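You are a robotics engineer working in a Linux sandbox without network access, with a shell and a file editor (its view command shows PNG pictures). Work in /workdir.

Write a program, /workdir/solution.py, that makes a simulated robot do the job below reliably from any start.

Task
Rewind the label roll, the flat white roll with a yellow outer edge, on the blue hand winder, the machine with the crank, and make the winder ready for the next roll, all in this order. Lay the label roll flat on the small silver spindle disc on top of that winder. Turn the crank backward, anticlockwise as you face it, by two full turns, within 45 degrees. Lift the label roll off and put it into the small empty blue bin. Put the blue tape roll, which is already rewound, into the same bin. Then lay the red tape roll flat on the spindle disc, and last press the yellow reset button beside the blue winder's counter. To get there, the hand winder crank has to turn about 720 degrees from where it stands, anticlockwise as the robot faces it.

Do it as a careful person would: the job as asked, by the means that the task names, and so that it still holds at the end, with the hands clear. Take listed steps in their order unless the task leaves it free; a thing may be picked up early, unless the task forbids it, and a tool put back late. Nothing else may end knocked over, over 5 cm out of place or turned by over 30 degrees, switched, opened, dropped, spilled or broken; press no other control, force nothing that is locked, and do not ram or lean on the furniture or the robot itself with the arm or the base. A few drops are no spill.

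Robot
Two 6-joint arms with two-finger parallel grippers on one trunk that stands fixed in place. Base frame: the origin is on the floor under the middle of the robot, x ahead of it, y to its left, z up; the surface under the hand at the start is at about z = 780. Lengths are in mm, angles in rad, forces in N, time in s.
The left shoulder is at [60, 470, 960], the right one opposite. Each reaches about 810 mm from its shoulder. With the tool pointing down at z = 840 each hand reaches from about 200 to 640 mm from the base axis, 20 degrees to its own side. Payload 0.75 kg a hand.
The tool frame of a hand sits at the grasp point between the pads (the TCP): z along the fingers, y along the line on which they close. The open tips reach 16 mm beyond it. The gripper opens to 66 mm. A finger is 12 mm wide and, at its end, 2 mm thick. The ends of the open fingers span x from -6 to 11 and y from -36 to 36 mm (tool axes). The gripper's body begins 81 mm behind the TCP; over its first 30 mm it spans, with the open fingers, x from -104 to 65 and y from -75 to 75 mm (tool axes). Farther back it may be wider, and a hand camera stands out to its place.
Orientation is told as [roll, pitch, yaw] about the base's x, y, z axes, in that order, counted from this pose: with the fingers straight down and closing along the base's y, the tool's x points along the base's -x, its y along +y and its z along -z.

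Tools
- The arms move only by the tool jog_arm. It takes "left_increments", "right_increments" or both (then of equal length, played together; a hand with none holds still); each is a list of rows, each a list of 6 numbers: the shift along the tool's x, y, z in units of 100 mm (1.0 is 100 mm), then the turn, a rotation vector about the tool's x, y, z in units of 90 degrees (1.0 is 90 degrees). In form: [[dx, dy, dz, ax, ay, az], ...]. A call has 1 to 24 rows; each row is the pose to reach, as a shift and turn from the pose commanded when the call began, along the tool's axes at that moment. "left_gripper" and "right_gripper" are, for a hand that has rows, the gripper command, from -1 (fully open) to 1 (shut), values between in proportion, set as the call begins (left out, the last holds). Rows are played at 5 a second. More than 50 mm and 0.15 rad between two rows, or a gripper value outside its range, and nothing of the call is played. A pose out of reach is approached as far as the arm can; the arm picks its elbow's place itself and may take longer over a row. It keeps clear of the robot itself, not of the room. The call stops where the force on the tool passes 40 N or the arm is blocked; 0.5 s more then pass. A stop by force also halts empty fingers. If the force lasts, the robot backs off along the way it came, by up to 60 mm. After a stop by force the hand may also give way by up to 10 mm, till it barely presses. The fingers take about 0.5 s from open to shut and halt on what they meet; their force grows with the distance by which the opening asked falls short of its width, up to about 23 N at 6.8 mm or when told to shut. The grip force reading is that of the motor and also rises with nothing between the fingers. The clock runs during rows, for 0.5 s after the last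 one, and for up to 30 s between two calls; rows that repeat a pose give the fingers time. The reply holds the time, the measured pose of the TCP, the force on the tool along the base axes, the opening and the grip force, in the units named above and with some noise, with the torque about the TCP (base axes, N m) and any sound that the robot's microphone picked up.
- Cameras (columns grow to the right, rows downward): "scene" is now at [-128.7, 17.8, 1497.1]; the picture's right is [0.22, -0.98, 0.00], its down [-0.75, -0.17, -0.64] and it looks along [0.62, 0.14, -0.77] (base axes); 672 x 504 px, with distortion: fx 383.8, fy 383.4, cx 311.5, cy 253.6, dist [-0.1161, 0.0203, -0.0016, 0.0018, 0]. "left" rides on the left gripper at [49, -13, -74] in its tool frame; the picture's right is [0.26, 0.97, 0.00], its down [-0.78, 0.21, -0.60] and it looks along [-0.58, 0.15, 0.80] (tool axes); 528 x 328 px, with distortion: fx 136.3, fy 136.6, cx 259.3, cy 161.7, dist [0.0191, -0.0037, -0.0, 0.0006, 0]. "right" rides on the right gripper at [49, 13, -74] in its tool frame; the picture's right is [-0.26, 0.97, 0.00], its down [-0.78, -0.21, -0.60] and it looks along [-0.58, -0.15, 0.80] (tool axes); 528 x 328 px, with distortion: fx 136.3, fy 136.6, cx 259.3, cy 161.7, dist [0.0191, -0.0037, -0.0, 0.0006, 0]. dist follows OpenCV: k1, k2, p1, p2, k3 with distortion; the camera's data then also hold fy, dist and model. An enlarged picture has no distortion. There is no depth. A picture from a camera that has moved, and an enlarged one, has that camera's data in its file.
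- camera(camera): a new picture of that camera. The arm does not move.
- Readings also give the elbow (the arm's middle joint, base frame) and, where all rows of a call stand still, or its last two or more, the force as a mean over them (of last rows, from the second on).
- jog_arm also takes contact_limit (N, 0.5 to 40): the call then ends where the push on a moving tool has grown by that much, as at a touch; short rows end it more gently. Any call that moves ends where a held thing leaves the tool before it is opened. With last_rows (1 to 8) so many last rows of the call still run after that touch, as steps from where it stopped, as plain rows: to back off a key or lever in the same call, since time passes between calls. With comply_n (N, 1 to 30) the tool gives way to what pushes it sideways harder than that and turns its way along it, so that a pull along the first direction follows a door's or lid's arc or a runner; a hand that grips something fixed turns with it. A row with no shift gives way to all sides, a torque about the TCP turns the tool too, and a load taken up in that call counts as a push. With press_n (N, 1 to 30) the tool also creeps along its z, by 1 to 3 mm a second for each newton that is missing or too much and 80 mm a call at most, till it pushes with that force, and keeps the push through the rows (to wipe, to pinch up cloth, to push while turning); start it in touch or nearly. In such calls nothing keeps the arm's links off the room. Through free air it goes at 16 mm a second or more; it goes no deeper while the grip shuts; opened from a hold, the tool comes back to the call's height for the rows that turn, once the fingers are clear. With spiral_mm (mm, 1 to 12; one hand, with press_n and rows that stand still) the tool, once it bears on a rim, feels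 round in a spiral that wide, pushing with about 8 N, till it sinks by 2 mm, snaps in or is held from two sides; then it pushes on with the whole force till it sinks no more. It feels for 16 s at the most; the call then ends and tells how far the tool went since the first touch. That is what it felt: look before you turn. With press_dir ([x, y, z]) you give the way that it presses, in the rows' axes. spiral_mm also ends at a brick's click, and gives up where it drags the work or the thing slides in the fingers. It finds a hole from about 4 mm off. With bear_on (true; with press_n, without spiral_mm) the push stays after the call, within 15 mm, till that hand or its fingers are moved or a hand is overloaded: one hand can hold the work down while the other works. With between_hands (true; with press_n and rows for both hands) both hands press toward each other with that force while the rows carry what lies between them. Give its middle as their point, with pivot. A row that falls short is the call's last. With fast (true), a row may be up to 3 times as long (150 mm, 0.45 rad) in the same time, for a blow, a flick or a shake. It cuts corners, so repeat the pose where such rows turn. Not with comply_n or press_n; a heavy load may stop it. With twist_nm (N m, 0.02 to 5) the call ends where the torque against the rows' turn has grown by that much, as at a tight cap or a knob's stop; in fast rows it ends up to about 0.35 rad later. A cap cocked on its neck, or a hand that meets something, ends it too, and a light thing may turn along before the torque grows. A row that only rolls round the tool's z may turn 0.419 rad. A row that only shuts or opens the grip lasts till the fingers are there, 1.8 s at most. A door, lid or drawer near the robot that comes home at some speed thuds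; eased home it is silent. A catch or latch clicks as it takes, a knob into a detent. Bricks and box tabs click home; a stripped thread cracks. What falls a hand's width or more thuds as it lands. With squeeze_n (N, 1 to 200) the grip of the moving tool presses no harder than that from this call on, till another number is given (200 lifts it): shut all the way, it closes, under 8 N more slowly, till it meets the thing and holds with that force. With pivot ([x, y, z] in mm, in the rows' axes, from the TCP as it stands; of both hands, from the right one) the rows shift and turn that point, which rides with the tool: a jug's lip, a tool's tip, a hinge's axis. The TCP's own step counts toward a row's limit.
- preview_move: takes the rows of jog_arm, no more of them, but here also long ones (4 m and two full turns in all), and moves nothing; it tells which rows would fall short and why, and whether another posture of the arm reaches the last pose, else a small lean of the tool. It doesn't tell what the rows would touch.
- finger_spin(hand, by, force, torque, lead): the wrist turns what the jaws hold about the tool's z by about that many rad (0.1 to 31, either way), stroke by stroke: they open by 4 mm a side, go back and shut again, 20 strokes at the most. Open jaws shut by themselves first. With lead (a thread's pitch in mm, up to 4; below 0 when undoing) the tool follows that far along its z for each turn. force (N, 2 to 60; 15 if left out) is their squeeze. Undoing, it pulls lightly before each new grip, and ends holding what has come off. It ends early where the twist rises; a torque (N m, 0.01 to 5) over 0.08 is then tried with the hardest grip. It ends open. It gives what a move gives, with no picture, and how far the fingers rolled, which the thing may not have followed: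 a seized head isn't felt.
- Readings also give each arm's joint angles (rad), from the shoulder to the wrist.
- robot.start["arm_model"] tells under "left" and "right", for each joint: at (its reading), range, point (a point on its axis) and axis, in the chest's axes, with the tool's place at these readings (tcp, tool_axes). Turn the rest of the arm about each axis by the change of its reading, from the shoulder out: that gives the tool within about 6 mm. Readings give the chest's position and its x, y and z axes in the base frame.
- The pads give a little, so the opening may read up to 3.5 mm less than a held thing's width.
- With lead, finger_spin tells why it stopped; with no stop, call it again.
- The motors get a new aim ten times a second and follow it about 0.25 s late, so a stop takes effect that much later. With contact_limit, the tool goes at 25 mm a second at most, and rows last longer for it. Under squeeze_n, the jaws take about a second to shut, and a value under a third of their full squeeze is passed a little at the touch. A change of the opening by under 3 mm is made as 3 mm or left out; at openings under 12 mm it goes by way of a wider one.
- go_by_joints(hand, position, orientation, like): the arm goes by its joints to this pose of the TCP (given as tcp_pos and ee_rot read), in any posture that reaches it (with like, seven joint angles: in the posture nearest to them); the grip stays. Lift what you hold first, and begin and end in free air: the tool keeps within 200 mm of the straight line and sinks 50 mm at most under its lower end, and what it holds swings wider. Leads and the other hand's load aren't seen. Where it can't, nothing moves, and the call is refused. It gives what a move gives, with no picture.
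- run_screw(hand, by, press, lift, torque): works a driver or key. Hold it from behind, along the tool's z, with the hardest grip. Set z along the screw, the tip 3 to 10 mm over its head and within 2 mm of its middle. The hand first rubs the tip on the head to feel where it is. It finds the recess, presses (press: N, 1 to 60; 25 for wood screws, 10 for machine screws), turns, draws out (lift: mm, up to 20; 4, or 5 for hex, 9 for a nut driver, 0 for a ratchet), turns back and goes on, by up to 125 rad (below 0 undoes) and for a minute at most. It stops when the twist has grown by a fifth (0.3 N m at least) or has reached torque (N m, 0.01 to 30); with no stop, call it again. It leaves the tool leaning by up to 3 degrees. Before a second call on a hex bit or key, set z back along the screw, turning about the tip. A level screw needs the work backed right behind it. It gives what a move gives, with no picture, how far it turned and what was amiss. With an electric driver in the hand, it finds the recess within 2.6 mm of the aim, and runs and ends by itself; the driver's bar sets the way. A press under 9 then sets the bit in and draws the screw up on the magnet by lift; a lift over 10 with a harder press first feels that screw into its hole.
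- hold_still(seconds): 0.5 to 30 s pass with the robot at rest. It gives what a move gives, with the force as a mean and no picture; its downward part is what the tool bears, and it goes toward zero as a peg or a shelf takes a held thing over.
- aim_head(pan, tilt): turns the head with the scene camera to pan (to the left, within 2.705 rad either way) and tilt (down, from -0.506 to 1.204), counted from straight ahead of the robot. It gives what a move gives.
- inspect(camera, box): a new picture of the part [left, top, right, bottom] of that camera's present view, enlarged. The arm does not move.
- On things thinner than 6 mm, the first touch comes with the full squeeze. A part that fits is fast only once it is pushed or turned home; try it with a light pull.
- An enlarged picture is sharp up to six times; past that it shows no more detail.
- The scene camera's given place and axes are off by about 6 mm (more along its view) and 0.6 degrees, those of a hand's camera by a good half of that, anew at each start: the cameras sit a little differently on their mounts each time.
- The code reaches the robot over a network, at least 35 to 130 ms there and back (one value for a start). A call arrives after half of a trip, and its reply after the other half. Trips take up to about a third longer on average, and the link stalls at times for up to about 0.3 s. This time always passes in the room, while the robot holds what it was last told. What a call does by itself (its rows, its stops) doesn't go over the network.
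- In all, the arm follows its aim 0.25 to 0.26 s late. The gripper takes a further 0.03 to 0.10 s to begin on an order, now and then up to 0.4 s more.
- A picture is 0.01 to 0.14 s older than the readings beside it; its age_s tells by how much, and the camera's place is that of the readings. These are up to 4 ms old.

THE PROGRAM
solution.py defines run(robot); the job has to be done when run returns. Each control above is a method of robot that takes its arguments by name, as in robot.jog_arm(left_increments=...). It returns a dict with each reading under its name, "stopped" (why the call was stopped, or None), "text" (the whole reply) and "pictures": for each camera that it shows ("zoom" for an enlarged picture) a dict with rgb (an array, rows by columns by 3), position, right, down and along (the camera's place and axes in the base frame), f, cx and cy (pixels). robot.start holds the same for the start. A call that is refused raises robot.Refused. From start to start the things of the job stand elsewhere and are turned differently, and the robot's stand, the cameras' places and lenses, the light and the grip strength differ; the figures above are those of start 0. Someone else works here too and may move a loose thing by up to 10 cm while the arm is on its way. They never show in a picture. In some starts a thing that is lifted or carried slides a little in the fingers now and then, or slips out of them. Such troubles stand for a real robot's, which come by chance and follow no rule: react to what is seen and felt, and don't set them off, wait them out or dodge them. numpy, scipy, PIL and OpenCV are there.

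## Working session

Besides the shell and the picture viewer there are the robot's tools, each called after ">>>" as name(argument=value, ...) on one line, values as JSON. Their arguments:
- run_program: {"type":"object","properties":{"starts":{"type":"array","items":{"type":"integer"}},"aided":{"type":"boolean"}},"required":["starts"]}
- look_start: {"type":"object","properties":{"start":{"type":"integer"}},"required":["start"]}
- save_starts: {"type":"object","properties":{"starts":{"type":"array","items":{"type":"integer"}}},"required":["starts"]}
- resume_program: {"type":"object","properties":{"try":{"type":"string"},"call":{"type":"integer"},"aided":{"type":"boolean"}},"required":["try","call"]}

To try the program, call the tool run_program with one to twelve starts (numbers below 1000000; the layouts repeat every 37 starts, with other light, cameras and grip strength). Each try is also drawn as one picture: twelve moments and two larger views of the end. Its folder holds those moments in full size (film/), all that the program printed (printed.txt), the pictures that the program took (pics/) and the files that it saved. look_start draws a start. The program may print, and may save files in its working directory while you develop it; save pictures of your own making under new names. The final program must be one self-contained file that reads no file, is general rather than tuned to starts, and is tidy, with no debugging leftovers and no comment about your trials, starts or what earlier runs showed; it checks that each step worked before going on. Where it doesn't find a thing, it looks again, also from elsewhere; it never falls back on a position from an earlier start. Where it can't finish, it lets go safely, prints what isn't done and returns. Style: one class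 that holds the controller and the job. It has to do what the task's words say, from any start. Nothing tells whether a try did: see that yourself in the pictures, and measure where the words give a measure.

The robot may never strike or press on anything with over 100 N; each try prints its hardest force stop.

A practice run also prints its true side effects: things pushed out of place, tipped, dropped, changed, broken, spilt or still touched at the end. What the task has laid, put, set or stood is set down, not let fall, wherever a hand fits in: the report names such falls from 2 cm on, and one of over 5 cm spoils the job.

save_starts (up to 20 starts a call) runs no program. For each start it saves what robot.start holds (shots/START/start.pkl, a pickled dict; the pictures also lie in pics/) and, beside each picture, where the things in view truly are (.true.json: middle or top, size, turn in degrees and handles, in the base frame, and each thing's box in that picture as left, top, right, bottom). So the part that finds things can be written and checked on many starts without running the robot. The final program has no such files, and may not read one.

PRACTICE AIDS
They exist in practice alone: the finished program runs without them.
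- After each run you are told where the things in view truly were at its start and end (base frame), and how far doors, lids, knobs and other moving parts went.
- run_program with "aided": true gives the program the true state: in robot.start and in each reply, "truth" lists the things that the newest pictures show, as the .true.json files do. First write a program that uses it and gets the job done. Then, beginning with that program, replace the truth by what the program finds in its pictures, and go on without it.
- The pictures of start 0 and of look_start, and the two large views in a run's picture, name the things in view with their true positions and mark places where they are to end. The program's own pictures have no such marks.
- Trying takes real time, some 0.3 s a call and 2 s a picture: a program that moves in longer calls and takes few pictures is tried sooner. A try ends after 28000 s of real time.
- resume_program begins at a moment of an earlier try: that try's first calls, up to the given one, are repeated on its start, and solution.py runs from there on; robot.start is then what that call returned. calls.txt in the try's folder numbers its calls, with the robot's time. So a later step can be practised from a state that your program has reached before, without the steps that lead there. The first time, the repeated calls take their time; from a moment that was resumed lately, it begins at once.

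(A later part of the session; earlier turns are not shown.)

```bash
cd /workdir; sed -n 420,820p job.py
```

```text
    def jog(self, hand, rows, **options):
        self.reply = self.robot.jog_arm(**{hand + "_increments": np.asarray(rows).tolist()}, **options)
        if self.reply["stopped"]:
            self.aim[hand], self.trim[hand] = self.reading(hand), np.zeros(6)
            raise Retry(self.reply["stopped"])

    def follow(self, hand, path, step, free=True):
        """Runs a joint path, aiming each joint ahead by its sag and its friction."""
        now = self.joints_now(hand)
        path = np.vstack([now, path])
        along = np.r_[0, np.cumsum(self.row_counts(hand, path, step) + 1e-6)]
        marks = np.linspace(0, along[-1], int(np.ceil(along[-1])) + 1)
        path = np.stack([np.interp(marks, along, column) for column in path.T], 1)
        aims = [self.joints(hand, self.aim[hand])[0]]
        bias = SAG + self.trim[hand]
        slack = np.clip((aims[0] - now - bias) / FRICTION, -1, 1)
        for before, q in zip(path, path[1:]):
            slack = np.clip(slack + (q - before) / 0.001, -1, 1)
            aim = q + bias + FRICTION * slack
            count = int(np.ceil(self.row_counts(hand, np.array([aims[-1], aim]), 42)[0] / 1.1 + 1e-6))
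            aims += list(np.linspace(aims[-1], aim, count + 1)[1:])
        for first in range(1, len(aims), 24):
            p, R = self.forward(hand, np.array(aims[first:first + 24]))
            start = self.aim[hand]
            self.jog(hand, np.hstack([to_local(start, p) / 100, turn_of(start.R.T @ R) / (np.pi / 2)]))
            self.aim[hand] = Pose(p[-1], R[-1])
        if free:
            error = (path[-1] - self.joints_now(hand)) * (np.abs(slack) == 1)
            self.trim[hand] = np.clip(self.trim[hand] + 0.5 * error, -0.04, 0.04)

    def line(self, hand, start, end):
        """The joint path of a straight move between two true poses."""
        t = np.linspace(0, 1, 9)[1:, None]
        poses = Pose(start.p + t * (end.p - start.p), start.R @ turn(t * turn_of(start.R.T @ end.R)))
        return self.joints_for(hand, poses)

    def reach_for(self, hand, pose):
        return self.joints(hand, self.as_read(hand, pose))[1]

    def move(self, hand, goal, step=15.0, within=None, free=True):
        """Moves straight to a true pose; with a tolerance, corrects till it is there."""
        if within and self.reach_for(hand, goal) > FULL_STRETCH:
            raise Retry(f"the {hand} arm is too short for this way")
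        trim = self.trim[hand]
        for blocked_from in (18, 12, 9, 7):
            self.follow(hand, self.line(hand, self.pose(hand), goal), step, free)
            error = np.linalg.norm(self.pose(hand).p - goal.p)
            if within is None or error < within:
                return
            if error > blocked_from:
                self.trim[hand] = trim
                self.relax(hand)
                raise Retry(f"the {hand} hand does not get where it should")

    def move_by(self, hand, offset, **options):
        p, R = self.pose(hand)
        self.move(hand, Pose(p + offset, R), **options)

    def set_gap(self, hand, gap):
        command = float(np.clip(1 - 2 * gap / FULL_GAP, -1, 1))
        self.jog(hand, np.zeros((1, 6)), **{hand + "_gripper": command})

    def within_reach(self, hand, pose):
        """The pose, drawn back toward the shoulder as far as the arm's length demands."""
        back = unit((self.shoulder[hand] - pose.p) * [1, 1, 0])
        p = pose.p + np.arange(0, 300, 5)[:, None] * back
        return Pose(p[np.argmax(self.reach_for(hand, Pose(p, pose.R)) < REACH)], pose.R)

    def travel(self, hand, goal):
        """Goes up, across and down to a pose, as low as leaves the hand and its load clear."""
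        start, solids, outline, best = self.pose(hand), self.solids(), self.outline(hand), None
        for height in np.arange(TABLE + 60, TABLE + 341, 20):
            for draw_back in (0, 60, 140):
                ends = []
                for end in (start, goal):
                    back = unit((self.shoulder[hand] - end.p) * [1, 1, 0])
                    far = np.linalg.norm((end.p - self.shoulder[hand])[:2]) > 380
                    p = end.p + Z * max(0, height - end.p[2]) + back * draw_back * far
                    ends.append(self.within_reach(hand, Pose(p, end.R)))
                legs = [self.line(hand, start, ends[0]),
                        np.linspace(*(self.joints_for(hand, end) for end in ends), 30)[1:],
                        self.line(hand, ends[1], goal)]
                path = np.vstack([self.joints_now(hand), *legs])
                p, R = self.forward(hand, path)
                poses = Pose(p + self.shift[hand], R @ self.twist[hand])
                points = spread(poses, outline)
                room = np.minimum(clearance(points, solids, 45), points[..., 2] - TABLE).min(1)
                off_ends = np.minimum(room[0] + 0.3 * np.linalg.norm(p - p[0], axis=1),
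                                      room[-1] + 0.3 * np.linalg.norm(p - p[-1], axis=1))
                short = np.maximum(np.minimum(35, off_ends) - room, 0).max()
                cost = short ** 2 + np.linalg.norm(np.diff(p, axis=0), axis=1).sum() / 20
                if best is None or cost < best[0]:
                    best = cost, path[1:]
        self.follow(hand, best[1], 32)

    def holds(self, hand):
        return self.load is not None and self.load.hand == hand

    def outline(self, hand):
        """Points of a hand and its load, in the tool's frame."""
        points = hand_points(self.gap(hand))
        if not self.holds(hand):
            return points
        roll = ROLLS[self.load.name]
        rims = np.vstack([circle(-Z * roll.height / 2, r, 24)[:, :3] for r in (roll.radius, roll.hole)])
        return np.vstack([points, to_local(self.load.grip, rims)])

    def park(self, hand):
        """Takes a hand out of the scene camera's way; a held roll stays level and over the bench."""
        side = np.sign(self.shoulder[hand][1])
        if self.holds(hand):
            place = Pose(self.shoulder[hand] + [370, -50 * side, -90], about(Z, -0.1 * side))
            self.travel(hand, compose(place, self.load.grip))
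            return
        goal = Pose(self.shoulder[hand] + [260, 30 * side, 40], tool_axes(0.1 * side, 15 * DEG))
        if np.linalg.norm(self.pose(hand).p - goal.p) > 60:
            self.travel(hand, goal)
            self.restate_aim(hand, self.as_read(hand, goal))

    def restate_aim(self, hand, pose):
        """A move by the joints, after which the commanded pose is known exactly."""
        angles = Rotation.from_matrix(pose.R @ FINGERS_DOWN).as_euler("xyz")
        try:
            self.reply = self.robot.go_by_joints(hand=hand, position=pose.p.tolist(),
                                                 orientation=angles.tolist(),
                                                 like=self.reply[hand + "_joint angles"])
        except self.robot.Refused:
            return
        self.aim[hand] = self.reading(hand) if self.reply["stopped"] else pose
        self.trim[hand] = np.zeros(6)

    # ------------------------------------------------------------------------------ pictures

    def picture(self, camera, region=None):
        """A picture with its edge and colour maps; a hand's is placed where the hand truly is."""
        if region is None:
            reply = self.robot.camera(camera=camera)
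        else:
            reply = self.robot.inspect(camera=camera, box=[int(round(v)) for v in region])
        shot = dict(reply["pictures"]["zoom" if region is not None else camera])
        frame = Pose(np.array(shot["position"], float),
                     np.stack([shot["right"], shot["down"], shot["along"]], 1))
        shot["mask"] = np.ones(shot["rgb"].shape[:2], np.float32)
        shot["frame"], white = compose(frame, self.mount["scene"]), self.white
        if camera in HANDS:
            read, true = self.reading(camera), self.pose(camera)
            shot["frame"] = compose(compose(true, self.mount[camera]), compose(inverse(read), frame))
            for finger in finger_points(self.gap(camera)):
                self.blank(shot, to_base(true, finger))
            white = np.median(shot["rgb"][shot["mask"] == 0], 0) + 10  # the fingers are grey
        self.add_maps(shot, white)
        return shot

    @staticmethod
    def add_maps(shot, white):
        rgb = (shot["rgb"] * (white.mean() / white / 255)).astype(np.float32)
        shot["tone"] = cv2.GaussianBlur(np.sqrt(rgb), (0, 0), 0.8)
        gx, gy = (cv2.Sobel(shot["tone"], cv2.CV_32F, i, 1 - i) / 8 for i in (1, 0))
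        power = (gx * gx + gy * gy).sum(2)
        floor = 0.010 ** 2 + 5 * np.median(power)
        shot["edges"] = np.dstack([(gx * gx - gy * gy).sum(2), (2 * gx * gy).sum(2)]) / (
            power + floor)[..., None]
        r, g, b = np.moveaxis(cv2.GaussianBlur(rgb, (0, 0), 0.8) + 0.02, 2, 0)
        high, low = np.maximum(np.maximum(r, g), b), np.minimum(np.minimum(r, g), b)
        blue, red = (b - np.maximum(r, g)) / b, (r - np.maximum(g, b)) / r
        ramps = {BLUE: (blue, 0.3, 0.55), BLUISH: (blue, -0.02, 0.25), RED: (red, 0.02, 0.3),
                 YELLOW: ((np.minimum(r, g) - b) / high, 0.25, 0.55),
                 BROWN: (np.minimum((r - b) / (r + b), g / r - 0.5), -0.08, 0.08),
                 PALE: (np.minimum(low / high, high + 0.4), 0.65, 0.85),
                 DARK: (np.minimum(low / high, 1.05 - high), 0.5, 0.75)}
        rivals = (BLUISH, RED)  # glare pales both, so each also counts against the other
        shot["colours"] = {colour: np.clip((v - a) / (z - a), -0.7 * (colour in rivals), 1)
                           for colour, (v, a, z) in ramps.items()}

    @staticmethod
    def project(shot, points):
        q = to_local(shot["frame"], points)
        depth = np.maximum(q[..., 2], 1.0)
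        x, y = np.clip(q[..., 0] / depth, -9, 9), np.clip(q[..., 1] / depth, -9, 9)
        if "dist" in shot:
            k1, k2, p1, p2, k3 = shot["dist"]
            r2 = np.minimum(x * x + y * y, 2 * (shot["cx"] / shot["f"]) ** 2)
            k = 1 + r2 * (k1 + r2 * (k2 + r2 * k3))
            x, y = (x * k + 2 * p1 * x * y + p2 * (r2 + 2 * x * x),
                    y * k + 2 * p2 * x * y + p1 * (r2 + 2 * y * y))
        return np.stack([shot["f"] * x + shot["cx"], shot.get("fy", shot["f"]) * y + shot["cy"]], -1)

    @staticmethod
    def sample(image, pixels):
        """The image's values at a 2D array of pixels, and zero outside it."""
        return cv2.remap(image, pixels.astype(np.float32), None, cv2.INTER_LINEAR)

    def blank(self, shot, points):
        """Marks what lies behind a convex body as not to be used."""
        pixels = np.clip(self.project(shot, points), -2000, 2000).astype(np.int32)
        hull = cv2.convexHull(pixels)
        cv2.fillConvexPoly(shot["mask"], hull, 0)
        cv2.polylines(shot["mask"], [hull], True, 0, 7)

    def zoom(self, points):
        """An enlarged scene picture that holds all these points."""
        height, width = self.overview["rgb"].shape[:2]
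        pixels = self.project(self.overview, points)
        low, high = pixels.min(0) - 6, pixels.max(0) + 6
        size = np.array([width, height]) * np.clip(((high - low) / [width, height]).max(), 1 / 5, 1)
        corner = np.clip((low + high - size) / 2, 0, [width, height] - size)
        return self.picture("scene", np.r_[corner, corner + size])

    @staticmethod
    def hidden(shot, points, solids):
        """Which points lie behind one of the solids."""
        eye, steps = shot["frame"].p, np.arange(2, 260, 2.5)
        rays = points[:, None] + unit(eye - points)[:, None] * steps[:, None]
        before_eye = steps < np.linalg.norm(eye - points, axis=1)[:, None]
        return ((clearance(rays, solids, 1.0) < -0.9) & before_eye).any(1)

    def visible(self, shot, model, solids):
        """The part of a model that shows in a picture, its edge points spaced evenly there."""
        def shown(rows):
            if len(rows):
                rows = rows[self.sample(shot["mask"], self.project(shot, rows[:, :3])[None])[0] > 0.9]
            return rows[~self.hidden(shot, rows[:, :3], solids)]

        edges = shown(model.edges)
        ends = [self.project(shot, edges[:, :3] + along * edges[:, 3:]) for along in (0, STEP)]
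        lengths = np.linalg.norm(ends[1] - ends[0], axis=1)
        marks = np.floor(np.cumsum(lengths) / max(2.5, lengths.sum() / 280))
        return Model(edges[np.diff(marks, prepend=0) > 0], shown(model.probes))

    def match(self, shot, model, pivot, moves, blur=0.0):
        """How well edges and colours fit, for each of the model's shifts and turns about pivot."""
        edges = shot["edges"] * shot["mask"][..., None]
        if blur:
            edges = cv2.GaussianBlur(edges, (0, 0), blur) * np.sqrt(1 + (blur / 1.5) ** 2)
        scores = []
        for part in np.array_split(moves, 1 + len(moves) // 1500):
            Rt, centre = np.swapaxes(turn(part[:, 3:]), 1, 2), pivot + part[:, None, :3]
            points = (model.edges[:, :3] - pivot) @ Rt + centre
            pixels = self.project(shot, points)
            t = self.project(shot, points + model.edges[:, 3:] @ Rt) - pixels
            a, b = np.moveaxis(self.sample(edges, pixels), -1, 0)
            tx, ty = t[..., 0], t[..., 1]
            agree = (a * (ty * ty - tx * tx) - b * 2 * tx * ty) / (tx * tx + ty * ty + 1e-9)
            colour, wanted = np.ones(len(part)), np.unique(model.probes[:, 3]).astype(int)
            for k in wanted:
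                probes = (model.probes[model.probes[:, 3] == k, :3] - pivot) @ Rt + centre
                share = self.sample(shot["colours"][k], self.project(shot, probes)).mean(1)
                colour *= (0.03 + 0.97 * np.maximum(share, 0)) ** (1 / len(wanted))
            scores.append(np.c_[agree.mean(1), colour])
        return np.vstack(scores)

    def search(self, shot, model, pivot, moves, jitter, weight=np.zeros((6, 6))):
        """Breeds the best of the tried moves, ever finer; weight holds the moves near zero."""
        distance = np.median(np.linalg.norm(model.edges[:, :3] - shot["frame"].p, axis=1))
        for scale in (1.0, 0.7, 0.45, 0.3, 0.15):
            blur = min(0.5 * scale * jitter[:3].max() * shot["f"] / distance, 5.0)
            score = self.match(shot, model, pivot, moves, blur) @ [1, 0.6]
            best = moves[np.argsort(PRIOR * ((moves @ weight) * moves).sum(1) - score)[:60]]
            young = np.repeat(best, 16, 0)
            moves = np.vstack([best, young + self.random.normal(size=young.shape) * jitter * scale * 0.7])
        return best[0]

    def slopes(self, shot, edges, pivot):
        """Each edge point's pixel and normal, and how far a shift or turn moves it along that."""
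        points = edges[:, :3]
        pixels = self.project(shot, points)
        normal = unit(self.project(shot, points + edges[:, 3:]) - pixels)[:, ::-1] * [1, -1]
        pulls = np.stack([((self.project(shot, points + 0.1 * axis) - pixels) * normal).sum(1) / 0.1
                          for axis in (X, Y, Z)], 1)
        return pixels, normal, np.hstack([pulls, np.cross(points - pivot, pulls)])

    def refine(self, shot, model, pivot, move, weight):
        """Draws the model onto the nearest edges; gives the move."""
        def slopes_now():
            R = turn(move[3:])
            edges = placed(model, Pose(pivot + move[:3] - R @ pivot, R)).edges
            return self.slopes(shot, edges, pivot + move[:3])

        index = np.arange(len(model.edges))
        for width in (4.0, 3.0, 2.0, 2.0):
            pixels, normal, _ = slopes_now()
            offsets = np.arange(-width - 1, width + 1.1, 0.5)
            tones = self.sample(shot["tone"], pixels[:, None] + offsets[:, None] * normal[:, None])
            slope = np.linalg.norm(tones[:, 2:] - tones[:, :-2], axis=2)
            before, here, after = slope[:, :-2], slope[:, 1:-1], slope[:, 2:]
            merit = ((here >= before) & (here > after) & (here > 0.015)) * np.sqrt(here) * np.exp(
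                -0.5 * (offsets[2:-2] / width) ** 2)
            k = merit.argmax(1)
            a, b, c = before[index, k], here[index, k], after[index, k]
            found = offsets[k + 2] + 0.25 * (a - c) / np.minimum(a - 2 * b + c, -1e-9)
            target = pixels + found[:, None] * normal
            for _ in range(3):
                pixels, _, J = slopes_now()
                errors = ((pixels - target) * normal).sum(1)
                trust = (merit.max(1) > 0) / (1 + (errors / (width / 2.5)) ** 2) ** 2 / EDGE_DOUBT ** 2
                move = move - np.linalg.solve(J.T @ (J * trust[:, None]) + weight,
                                              J.T @ (trust * errors) + weight @ move)
        return move

    def locate(self, shot, build, pose, doubt, others=(), wide=True):
        """Fits one thing near a pose; gives its pose and how well its edges and colours fit.

        build(pose, eye) gives the thing's model, in the base frame, and its solids.
        """
        doubt = np.maximum(doubt, 1e-4)
        weight, eye, move = np.diag(doubt ** -2.0), shot["frame"].p, np.zeros(6)
        for stage in ("search", "refine", "judge")[0 if wide else 1:]:
            now = Pose(pose.p + move[:3], turn(move[3:]) @ pose.R)
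            model, solids = build(now, eye)
            model = self.visible(shot, model, [*solids, *others])
            if len(model.edges) < 20:
                return now, np.zeros(2)
            if stage == "judge":
                return now, self.match(shot, model, now.p, np.zeros((1, 6)))[0]
            back = turn(-move[3:])
            model = placed(model, Pose(pose.p - back @ now.p, back))
            if stage == "search":
                moves = self.random.normal(size=(2500, 6)) * doubt
                move = self.search(shot, model, pose.p, moves, doubt / 2, weight)
            else:
                move = self.refine(shot, model, pose.p, move, weight)

    # ------------------------------------------------------------------------------ the room

    @staticmethod
    def roll_builder(name):
        roll = ROLLS[name]
        return lambda pose, eye: (placed(roll_model(roll, to_local(pose, eye)), pose),
                                  [roll_solid(roll, pose)])

    @staticmethod
    def build_bin(pose, eye):
        return placed(bin_model(), pose), bin_solids(pose)

    def build_winder(self, pose, eye, crank=None):
        """The winder; with the crank's angle, the crank is a part of its model."""
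        model = winder_model(to_local(pose, eye))
        if crank is not None:
            model = joined(model, crank_model(crank, to_local(pose, eye)))
        return placed(model, pose), self.winder_solids(pose, crank)

    def winder_solids(self, pose, crank=None):
        tubes = ((DISC - 12 * Z, DISC, DISC_RADIUS), (DISC, DISC + PIN_HEIGHT * Z, 3.5),
                 (BUTTON, BUTTON * [0, 1, 1], BUTTON_RADIUS), (HUB - 14 * X, HUB, 13.5),
                 *crank_tubes(self.crank if crank is None else crank))
        return [box(pose, *HOUSING)] + [tube(to_base(pose, a), to_base(pose, b), r) for a, b, r in tubes]

    def solids(self, but=None, work=None):
        """All that a hand must keep clear of, the table aside, when it works at a place."""
        solids = [box(ORIGIN, (-300, 170), (-700, 700), (600, 835))]  # own deck
        if self.winder:
            solids += self.winder_solids(self.winder) + [box(self.winder, *b) for b in KEEP_OUT]
        if self.bin and work and self.in_bin(work.p):
            solids += bin_solids(self.bin, THICK_WALL)
        elif self.bin:
            solids += bin_solids(self.bin) + [box(self.bin, (-96, 77), (-64, 64), (0, 64))]
        solids += [roll_solid(ROLLS[name], pose) for name, pose in self.rolls.items() if name != but]
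        return solids + self.litter

    def sweep(self, shot, model, places, yaws=(0.0,), count=3, apart=45.0):
        """The best few distinct poses for an upright model among these places."""
        rows = grid(np.arange(len(places)), yaws)
        moves = np.c_[places[rows[:, 0].astype(int)], np.outer(rows[:, 1], Z)]
        distance = np.linalg.norm(places.mean(0) - shot["frame"].p)
        model = Model(model.edges[::1 + len(model.edges) // 150], model.probes)
        score = self.match(shot, model, np.zeros(3), moves, 3.0 * shot["f"] / distance) @ [1, 1]
        poses = []
        for _ in range(count):
            best = moves[score.argmax()]
            poses.append(Pose(best[:3], turn(best[3:])))
            near = np.linalg.norm(moves[:, :3] - best[:3], axis=1) < apart
            score[near & (np.cos(moves[:, 5] - best[5]) > 0.5)] = -9
        return poses

    def find_winder(self):
        shot = self.overview
        model = winder_model(shot["frame"].p - [600, 300, TABLE])
        places = grid(np.arange(400, 800, 8), np.arange(-100, 600, 8), [TABLE])
        guesses = self.sweep(shot, model, places, np.arange(-24, 25, 8) * DEG, 2)
        doubt = np.array([8, 8, 0, 0, 0, 4 * DEG])
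        pose, score = max((self.locate(shot, self.build_winder, guess, doubt) for guess in guesses),
                          key=lambda fit: fit[1].sum())
        close = self.zoom(to_base(pose, grid((-100, 220), (-260, 80), (0, 200))))
        doubt = np.array([8, 8, 8, DEG, DEG, DEG])
        for scale in (1.0, 0.7, 0.4):
            pose, score = max((self.locate(close, self.build_winder, pose, scale * doubt) for _ in range(2)),
                              key=lambda fit: fit[1][0])
        if score[0] < 0.4 or score[1] < 0.4:
            return None
        pixels = self.project(close, to_base(pose, grid(*BARE_PANEL)))
        self.white = np.median(self.sample(close["rgb"], pixels[None])[0], 0) + 10
        return self.level_scene_camera(close["frame"], pose)

    def level_scene_camera(self, frame, seen):
        """Corrects the scene camera so that the winder stands upright on the table; gives its pose."""
        R = align(seen.R[:, 2], Z)
        error = Pose(frame.p - R @ frame.p, R)
        error = raised(error, TABLE - to_base(error, seen.p)[2])
        self.mount["scene"] = compose(self.mount["scene"], compose(inverse(frame), compose(error, frame)))
        self.face(self.pan)
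```

```bash
cd /workdir; sed -n 820,1180p job.py
```

```text
        self.face(self.pan)
        return compose(error, seen)

    def find_bin(self, shot):
        places = to_base(self.winder, grid(*(np.arange(a, b, 10) for a, b in BENCH), [0]))
        blue = cv2.GaussianBlur(shot["colours"][BLUE], (0, 0), shot["f"] / 25)
        blue = self.sample(blue, self.project(shot, places + 35 * Z)[None])[0]
        model = bin_model()
        guesses = self.sweep(shot, Model(model.edges[model.edges[:, 2] > 38], model.probes),
                             places[np.argsort(-blue)[:500]], np.arange(0, 360, 8) * DEG, 3)
        doubt = np.array([7, 7, 0, 0, 0, 4 * DEG])
        fits = [self.locate(shot, self.build_bin, guess, doubt) for guess in guesses]
        first = max(fits, key=lambda fit: fit[1].prod())[0]
        fits += [self.locate(shot, self.build_bin, compose(first, Pose(x * X, about(Z, np.pi))), doubt)
                 for x in (-30, 0, 30)]
        pose, score = max(fits, key=lambda fit: fit[1] @ [1, 0.3])
        return pose if score[0] > 0.35 and score[1] > 0.4 else None

    def in_bin(self, p):
        x, y, z = np.moveaxis(to_local(self.bin, p), -1, 0)
        return (-96 < x) & (x < 90) & (np.abs(y) < 62) & (z < BIN_HEIGHT)

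    def resting_places(self, roll):
        """Where the middle of a roll may be when it lies flat: bench, bin, winder and disc."""
        bench = to_base(self.winder, grid(*(np.arange(a, b, 6) for a, b in BENCH), [0]))
        bench = bench[clearance(bench + 10 * Z, [box(self.winder, *HOUSING)]) > 30]
        bench[self.in_bin(bench), 2] += BIN_FLOOR
        top = grid(*(np.arange(a, b, 6) for a, b in HOUSING[:2]), [HOUSING[2][1] + 1])
        top = top[np.linalg.norm((top - DISC)[:, :2], axis=1) > DISC_RADIUS + roll.radius]
        disc = DISC + grid(*[np.arange(-15, 16, 5)] * 2, [0])
        places = np.vstack([bench, to_base(self.winder, np.vstack([top, disc]))]) + Z * roll.height / 2
        taken = [roll_solid(ROLLS[name], pose)._replace(bore=0.0) for name, pose in self.rolls.items()]
        return places[clearance(places, taken + [box(self.winder, *b) for b in KEEP_OUT]) > 10]

    def find_roll(self, shot, name, places, doubt, guesses=(), count=4):
        """The best pose of a roll near one of these places or guesses, and how well it fits."""
        build = self.roll_builder(name)
        middle = Pose(places.mean(0), np.eye(3))
        model, solids = build(middle, shot["frame"].p)
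        model = Model(*(rows[~self.hidden(shot, rows[:, :3], solids)] for rows in model))
        model = placed(model, inverse(middle))
        guesses = [*guesses, *self.sweep(shot, model, places, count=count)]
        fits = [self.locate(shot, build, guess, doubt, self.screens()) for guess in guesses]
        pose, score = max(fits, key=lambda fit: fit[1].prod())
        return pose, score[0] * (score[1] > 0.3)

    def screens(self):
        """What a roll can be hidden behind."""
        return self.winder_solids(self.winder) + bin_solids(self.bin)

    def hidden_share(self, name, pose):
        """How much of a roll at this pose the scene camera cannot see."""
        rim = to_base(pose, circle(np.zeros(3), ROLLS[name].radius, 24)[:, :3])
        return self.hidden(self.overview, rim, self.screens()).mean()

    def find_litter(self, shot):
        """Small loose things on the bench, seen by their thin dark lines."""
        xs, ys = np.arange(BENCH[0][0] - 10, -10, 2.0), np.arange(*BENCH[1], 2.0)
        places = to_base(self.winder, grid(xs, ys, [4]))
        tone = shot["tone"][..., 1:].mean(2)
        lines = cv2.morphologyEx(tone, cv2.MORPH_BLACKHAT, np.ones((7, 7), np.uint8))
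        lines = self.sample(lines, self.project(shot, places).reshape(len(xs), len(ys), 2))
        for straight in ((1, 60), (60, 1)):  # the bench's edge and seam
            wide = cv2.dilate(lines, np.ones((3, 3), np.uint8))
            lines = lines * (cv2.morphologyEx(wide, cv2.MORPH_OPEN, np.ones(straight, np.uint8)) < 0.025)
        marked = np.flatnonzero(lines > 0.035)
        solids = [s._replace(half=s.half + 8, bore=None) for s in self.solids()]
        marked = marked[~self.hidden(shot, places[marked], solids)]
        image = np.zeros(lines.shape, np.uint8)
        image.flat[marked] = 1
        image = cv2.dilate(image, np.ones((5, 5), np.uint8))
        _, _, stats, middles = cv2.connectedComponentsWithStats(image)
        middles = middles[(stats[:, 2:4].min(1) > 12) & (stats[:, 2:4].max(1) < 45)]
        feet = to_base(self.winder, np.c_[xs[0] + 2 * middles[:, 1], ys[0] + 2 * middles[:, 0],
                                          np.zeros(len(middles))])
        return [tube(foot, foot + 9 * Z, 26) for foot in feet]

    def face(self, pan):
        self.reply = self.robot.aim_head(pan=pan, tilt=0.8)
        self.overview = self.picture("scene")

    def first_found(self, find):
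        """Looks from one place after another till find(picture) gives something."""
        for pan in (self.pan - 0.5, self.pan + 0.5):
            self.face(pan)
            found = find(self.overview)
            self.face(self.pan)
            if found:
                return found
        for hand, x, y in LOOKOUTS:
            if not self.holds(hand):
                self.set_gap(hand, FULL_GAP)
                self.travel(hand, compose(self.winder, Pose(np.array([x, y, 190.0]), FINGERS_DOWN)))
                found = find(self.picture(hand))
                self.park(hand)
                if found:
                    return found
        return None

    def survey(self):
        """Parks the hands and finds the bin, the rolls and the litter anew."""
        for hand in HANDS:
            self.park(hand)
            stray = self.shift[hand] - self.usual_shift  # a moved thing may have misled the hand
            self.shift[hand] = self.usual_shift + unit(stray) * min(np.linalg.norm(stray), 18)
        if self.surveyed is self.reply:
            return
        shot = self.zoom(to_base(self.winder, grid((BENCH[0][0], 230), (-640, 130), (0, 60))))
        found = self.find_bin(shot) or self.first_found(self.find_bin)
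        if found is None:
            raise Retry("the bin is not in sight")
        known = {name: compose(compose(found, inverse(self.bin)), pose) if self.in_bin(pose.p) else pose
                 for name, pose in self.rolls.items()}
        self.bin, self.rolls = found, {}
        for name, roll in ROLLS.items():
            if self.load and self.load.name == name:
                continue
            last = [known[name]] if name in known else []
            pose, merit = self.find_roll(shot, name, self.resting_places(roll), LYING, last)
            screened = last and (self.in_bin(last[0].p) or self.hidden_share(name, last[0]) > 0.3)
            if merit > (0.6 if screened else 0.5):
                self.rolls[name] = pose
            elif screened:
                self.rolls[name] = last[0]
        self.litter = []
        self.litter = self.find_litter(shot)
        self.surveyed = self.reply

    def seek(self, name):
        """Looks from other places for a roll that the survey has missed."""
        def find(shot):
            pose, merit = self.find_roll(shot, name, self.resting_places(ROLLS[name]), 2 * LYING)
            return pose if merit > 0.5 else None

        pose = self.first_found(find)
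        if pose is None:
            raise Retry(f"the {name} is not in sight")
        self.rolls[name] = pose
        self.litter = [s for s in self.litter if np.linalg.norm(s.p - pose.p) > ROLLS[name].radius + 15]

    def lies(self, name, goal):
        """Whether a roll is known to lie in the bin, or flat on the disc."""
        pose = self.rolls.get(name)
        if pose is None or goal == "bin":
            return pose is not None and self.in_bin(pose.p)
        offset = to_local(self.winder, pose.p) - DISC - Z * ROLLS[name].height / 2
        return np.linalg.norm(offset[:2]) < 15 and abs(offset[2]) < 8 and lean_of(pose) < 10 * DEG

    # ------------------------------------------------------------------- the hands' own sight

    def calibrate_camera(self, hand):
        """Learns from the open fingers in its picture how a hand's camera is mounted."""
        self.set_gap(hand, FULL_GAP)
        shot, tool = self.picture(hand), self.pose(hand)
        shot["mask"][:] = 1
        model = finger_model(self.gap(hand))
        seen, score = self.locate(shot, lambda pose, eye: (placed(model, pose), []), tool,
                                  np.array([4, 4, 4] + [0.4 * DEG] * 3))
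        if score[0] > 0.6:
            self.mount[hand] = compose(compose(inverse(seen), tool), self.mount[hand])

    def correct(self, hand, seen, known):
        """A thing at known showed at seen: the hand is out by as much."""
        true, read = compose(compose(known, inverse(seen)), self.pose(hand)), self.reading(hand)
        self.shift[hand], self.twist[hand] = true.p - read.p, read.R.T @ true.R

    def load_solids(self, hand):
        if not self.holds(hand):
            return []
        solid = roll_solid(ROLLS[self.load.name], compose(self.pose(hand), inverse(self.load.grip)))
        return [solid._replace(half=solid.half + 3, bore=0.0)]

    def look(self, hand):
        """A picture from a hand's camera; it also measures how a held roll hangs in the fingers."""
        shot, tool = self.picture(hand), self.pose(hand)
        if self.holds(hand):
            seen, score = self.locate(shot, self.roll_builder(self.load.name),
                                      compose(tool, inverse(self.load.grip)),
                                      np.array([4, 4, 4, 7 * DEG, 7 * DEG, 0]))
            if score[0] > 0.35:
                self.load = self.load._replace(grip=compose(inverse(seen), tool))
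        return shot

    def sight(self, shot, hand, build, pose, doubt, wide=True):
        """Where a large thing shows in a hand's picture, and how well it fits there."""
        others = self.load_solids(hand) + [roll_solid(ROLLS[n], p) for n, p in self.rolls.items()]
        pivot = Pose(self.pose(hand).p, np.eye(3))  # the hand's errors turn about the hand
        offset = compose(inverse(pivot), pose)
        seen, score = self.locate(shot, lambda at, eye: build(compose(at, offset), eye), pivot,
                                  doubt, others, wide)
        return compose(seen, offset), score[0]

    def surprise(self, hand, seen, known, doubt):
        """The hand's error that would explain a sighting, in parts of the doubt."""
        error, p = compose(known, inverse(seen)), self.pose(hand).p
        return np.r_[to_base(error, p) - p, turn_of(error.R)] / doubt

    def sight_well(self, hand, shot, build, known, doubt, rivals=()):
        """Corrects a hand by a large thing at a known place, unless that has been moved."""
        def merit(fit):
            squares = self.surprise(hand, fit[0], known, doubt) ** 2
            return fit[1] - PRIOR * (min(squares[:2].sum(), 16) + squares[2:].sum())

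        starts = [(known, k * doubt) for k in (0.7, 1, 1, 1.6)] + [(rival, doubt) for rival in rivals]
        seen, score = max((self.sight(shot, hand, build, *start) for start in starts), key=merit)
        if score < 0.4 or np.abs(self.surprise(hand, seen, known, doubt)).max() > 4.5:
            raise Retry(f"the {hand} camera does not show what it should")
        self.correct(hand, seen, known)

    def still_there(self, hand, build, pose):
        """Whether a large thing shows where it just has; if so it trims the hand's place."""
        seen, score = self.sight(self.look(hand), hand, build, pose, NEAR / 2, wide=False)
        if score > 0.35:
            self.correct(hand, seen, pose)
        return score > 0.35

    def vantage(self, hand, shot, hover, build, pose):
        """The tool's pose near hover from which its camera best tells where it is by a large thing."""
        steps = np.arange(-90, 91, 30)
        offsets = grid(steps, steps, (0, 40))
        views = Pose(hover.p + offsets, np.tile(hover.R, (len(offsets), 1, 1)))
        cost = 0.1 * self.costs(hand, views, self.outline(hand), self.solids(), 0 * Z)
        cost += 0.012 * np.linalg.norm(offsets, axis=1)
        weight = np.diag((1.5 * FAR) ** -2.0)
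        for i, p in enumerate(views.p):
            into_shot = compose(self.pose(hand), inverse(Pose(p, hover.R)))
            model, solids = build(compose(into_shot, pose), shot["frame"].p)
            edges = self.visible(shot, model, solids + self.load_solids(hand)).edges
            J = self.slopes(shot, edges, to_base(into_shot, hover.p))[2] / (2 * EDGE_DOUBT)
            cost[i] += np.sqrt(np.trace(np.linalg.inv(J.T @ J + weight)[:3, :3]))
        return Pose(views.p[cost.argmin()], hover.R)

    def sight_winder(self, hand, doubt):
        build = partial(self.build_winder, crank=self.crank)
        self.sight_well(hand, self.look(hand), build, self.winder, doubt)

    def sight_bin(self, hand, doubt):
        """The bin may have been moved, so rival places for it are tried too."""
        shot, steps = self.look(hand), np.arange(-110, 111, 7)
        model = bin_model()
        rim = placed(Model(model.edges[model.edges[:, 2] > 38], model.probes[:0]), self.bin._replace(p=0))
        rivals = self.sweep(shot, rim, self.bin.p + grid(steps, steps, [0]), np.arange(-24, 25, 6) * DEG, 3, 25)
        self.sight_well(hand, shot, self.build_bin, self.bin, doubt, [Pose(p, R @ self.bin.R) for p, R in rivals])

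    def sight_crank(self, hand):
        """Finds the hand's place and the crank's angle together."""
        shot, fits, angle = self.look(hand), {}, self.crank
        for offsets in ((0, -10, 10), (-5, 5), (-2.5, 2.5)):
            for crank in angle + np.array(offsets) * DEG:
                fits[crank] = self.sight(shot, hand, partial(self.build_winder, crank=crank), self.winder, NEAR)
            angle = max(fits, key=lambda crank: fits[crank][1])
        seen, score = fits[angle]
        if score < 0.45:
            raise Retry("the crank is not where it should be")
        self.crank = angle
        self.correct(hand, seen, self.winder)

    def see_roll(self, hand, name, span):
        """Where a roll shows in a hand's camera, up to about span from its known place."""
        known, steps = self.rolls[name], np.arange(-span, span + 1, 5)
        places = known.p + grid(steps, steps, (-12, 0, 12))
        doubt = np.array([5, 5, 5, 3 * DEG, 3 * DEG, 0])
        seen, merit = self.find_roll(self.picture(hand), name, places, doubt, [known], 2)
        if merit < 0.4:
            del self.rolls[name]
            raise Retry(f"the {name} is not where it was")
        return Pose(seen.p, align(known.R[:, 2], seen.R[:, 2]) @ known.R)

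    def sight_roll(self, hand, name, span):
        """Small differences are the hand's own errors; beyond them the roll has been moved."""
        known, seen = self.rolls[name], self.see_roll(hand, name, span)
        offset = (seen.p - known.p) * [1, 1, 0]
        moved = unit(offset) * max(np.linalg.norm(offset) - 18, 0)
        self.rolls[name] = Pose(known.p + moved, known.R)
        self.correct(hand, seen, self.rolls[name])
        if np.linalg.norm(moved) > 20:
            raise Retry(f"the {name} has been moved")

    # ------------------------------------------------------------------------------ planning

    def costs(self, hand, poses, points, solids, way_in=HOVER * Z):
        """What speaks against each of many tool poses: reach, wrist and nearness to things."""
        cost = np.zeros(len(poses.p))
        for p in (poses.p, poses.p + way_in):
            q, reach = self.joints(hand, self.as_read(hand, Pose(p, poses.R)))
            cost += (excess(reach, 545, 25) + excess(reach, 575, 7) + excess(reach, REACH - 5, 2)
                     + excess(-reach, -260, 20)
                     + excess(-q[:, 4], -0.55, 0.25) + excess(-q[:, 4], -0.28, 0.02)
                     + excess(q[:, 4], 1.9, 0.05) + excess(np.abs(q[:, 3]), 0.5, 0.8)
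                     + excess(np.abs(q[:, 3]), 1.4, 0.05) + excess(np.abs(q[:, 5]), 0.6, 1.2)
                     + excess(np.abs(q[:, 5]), 2.3, 0.05))
        fair = np.flatnonzero(cost < TOO_COSTLY)
        if len(fair):
            cloud = spread(Pose(poses.p[fair], poses.R[fair]), points)
            wanted = 6 + np.clip(-points[:, 2] / 6, 0, 14)  # more room away from the fingertips
            room = np.minimum(clearance(cloud, solids, 20), cloud[..., 2] - TABLE + 2)
            lack = ((wanted - room) / wanted).max(1)
            cost[fair] += excess(lack, 0, 0.4) + excess(lack, 0.85, 0.04)
        return cost

    def best_yaw(self, hand, grip, place, gap, solids):
        """The least cost of a grip on a roll at this place, and the roll's frame for it."""
        frames = Pose(place.p, place.R @ about(Z, YAWS))
        cost = self.costs(hand, compose(frames, grip), hand_points(gap), solids)
        return cost.min(), Pose(place.p, frames.R[cost.argmin()])

    def tilt_cost(self, place, tilt):
        """A hand that is tilted far sees little of the bin under it."""
        return (tilt / 0.8) ** 2 + excess(tilt, 25 * DEG, 8 * DEG) * self.in_bin(place.p)

    def grip_costs(self, name, place):
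        roll, solids = ROLLS[name], self.solids(name, place)
        return np.array([self.best_yaw(hand, wall_grip(roll, tilt, side), place, open_gap(roll), solids)[0]
                         + self.tilt_cost(place, tilt) for hand, tilt, side in GRIPS])

    def goal_places(self, name, goal):
        """Where a roll may be laid. In the bin the first goes to the back, the second beside it."""
        roll = ROLLS[name]
        if goal == "disc":
            return [Pose(to_base(self.winder, DISC + Z * roll.height / 2), np.eye(3))]
        inside = [(to_local(self.bin, pose.p), ROLLS[n].radius) for n, pose in self.rolls.items()
                  if n != name and self.in_bin(pose.p)]
        back, side = roll.radius - 94, 60 - roll.radius
        spots = grid(np.arange(back, 83 - roll.radius, 2), (-side, side), [BIN_FLOOR + roll.height / 2])
        room = np.full(len(spots), 4.0)
        for p, radius in inside:
            room = np.minimum(room, np.linalg.norm((spots - p)[:, :2], axis=1) - radius - roll.radius)
        good = spots[room > room.max() - 1.5]
        return [Pose(to_base(self.bin, good[good[:, 1] == y][0]), np.eye(3)) for y in np.unique(good[:, 1])]

    def relay_places(self, name):
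        """Free places on the bench, where one hand can leave a roll for another grip."""
        roll = ROLLS[name]
        spots = to_base(self.winder, grid(np.arange(BENCH[0][0] + 85, 200, 10), np.arange(-500, 60, 10), [0]))
        room = clearance(spots[:, None] + np.outer([5, 35, 66], Z), self.solids(but=name), 130).min(1)
        far = np.max([np.linalg.norm(spots - self.shoulder[hand], axis=1) for hand in HANDS], 0)
        score = np.minimum(room - roll.radius, 50) - 0.25 * far
        score[room < roll.radius + 12] = -np.inf
        places = []
        while len(places) < 10 and np.isfinite(score.max()):
            best = score.argmax()
            place = Pose(spots[best] + Z * roll.height / 2, np.eye(3))
            places.append((place, excess(roll.radius + 35 - room[best], 0, 8)
                           + 20 * self.hidden_share(name, place)))
            score[np.linalg.norm(spots - spots[best], axis=1) < 45] = -np.inf
        return places

    def destinations(self, name, goal):
        """Each place to take a roll to: its kind, pose, the cost after it and its grips' costs."""
        options = [(goal, place, 0.0, self.grip_costs(name, place)) for place in self.goal_places(name, goal)]
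        direct = np.min([option[3] for option in options], 0)
        if not self.load and (direct + self.grip_costs(name, self.rolls[name])).min() < RELAY_COST:
            return options
        for place, cramped in self.relay_places(name):
            costs = self.grip_costs(name, place)
            options.append(("bench", place, RELAY_COST + cramped + (costs + direct).min(), costs))
        return options

    # -------------------------------------------------------------------------- moving a roll

    def pick(self, name, options):
```

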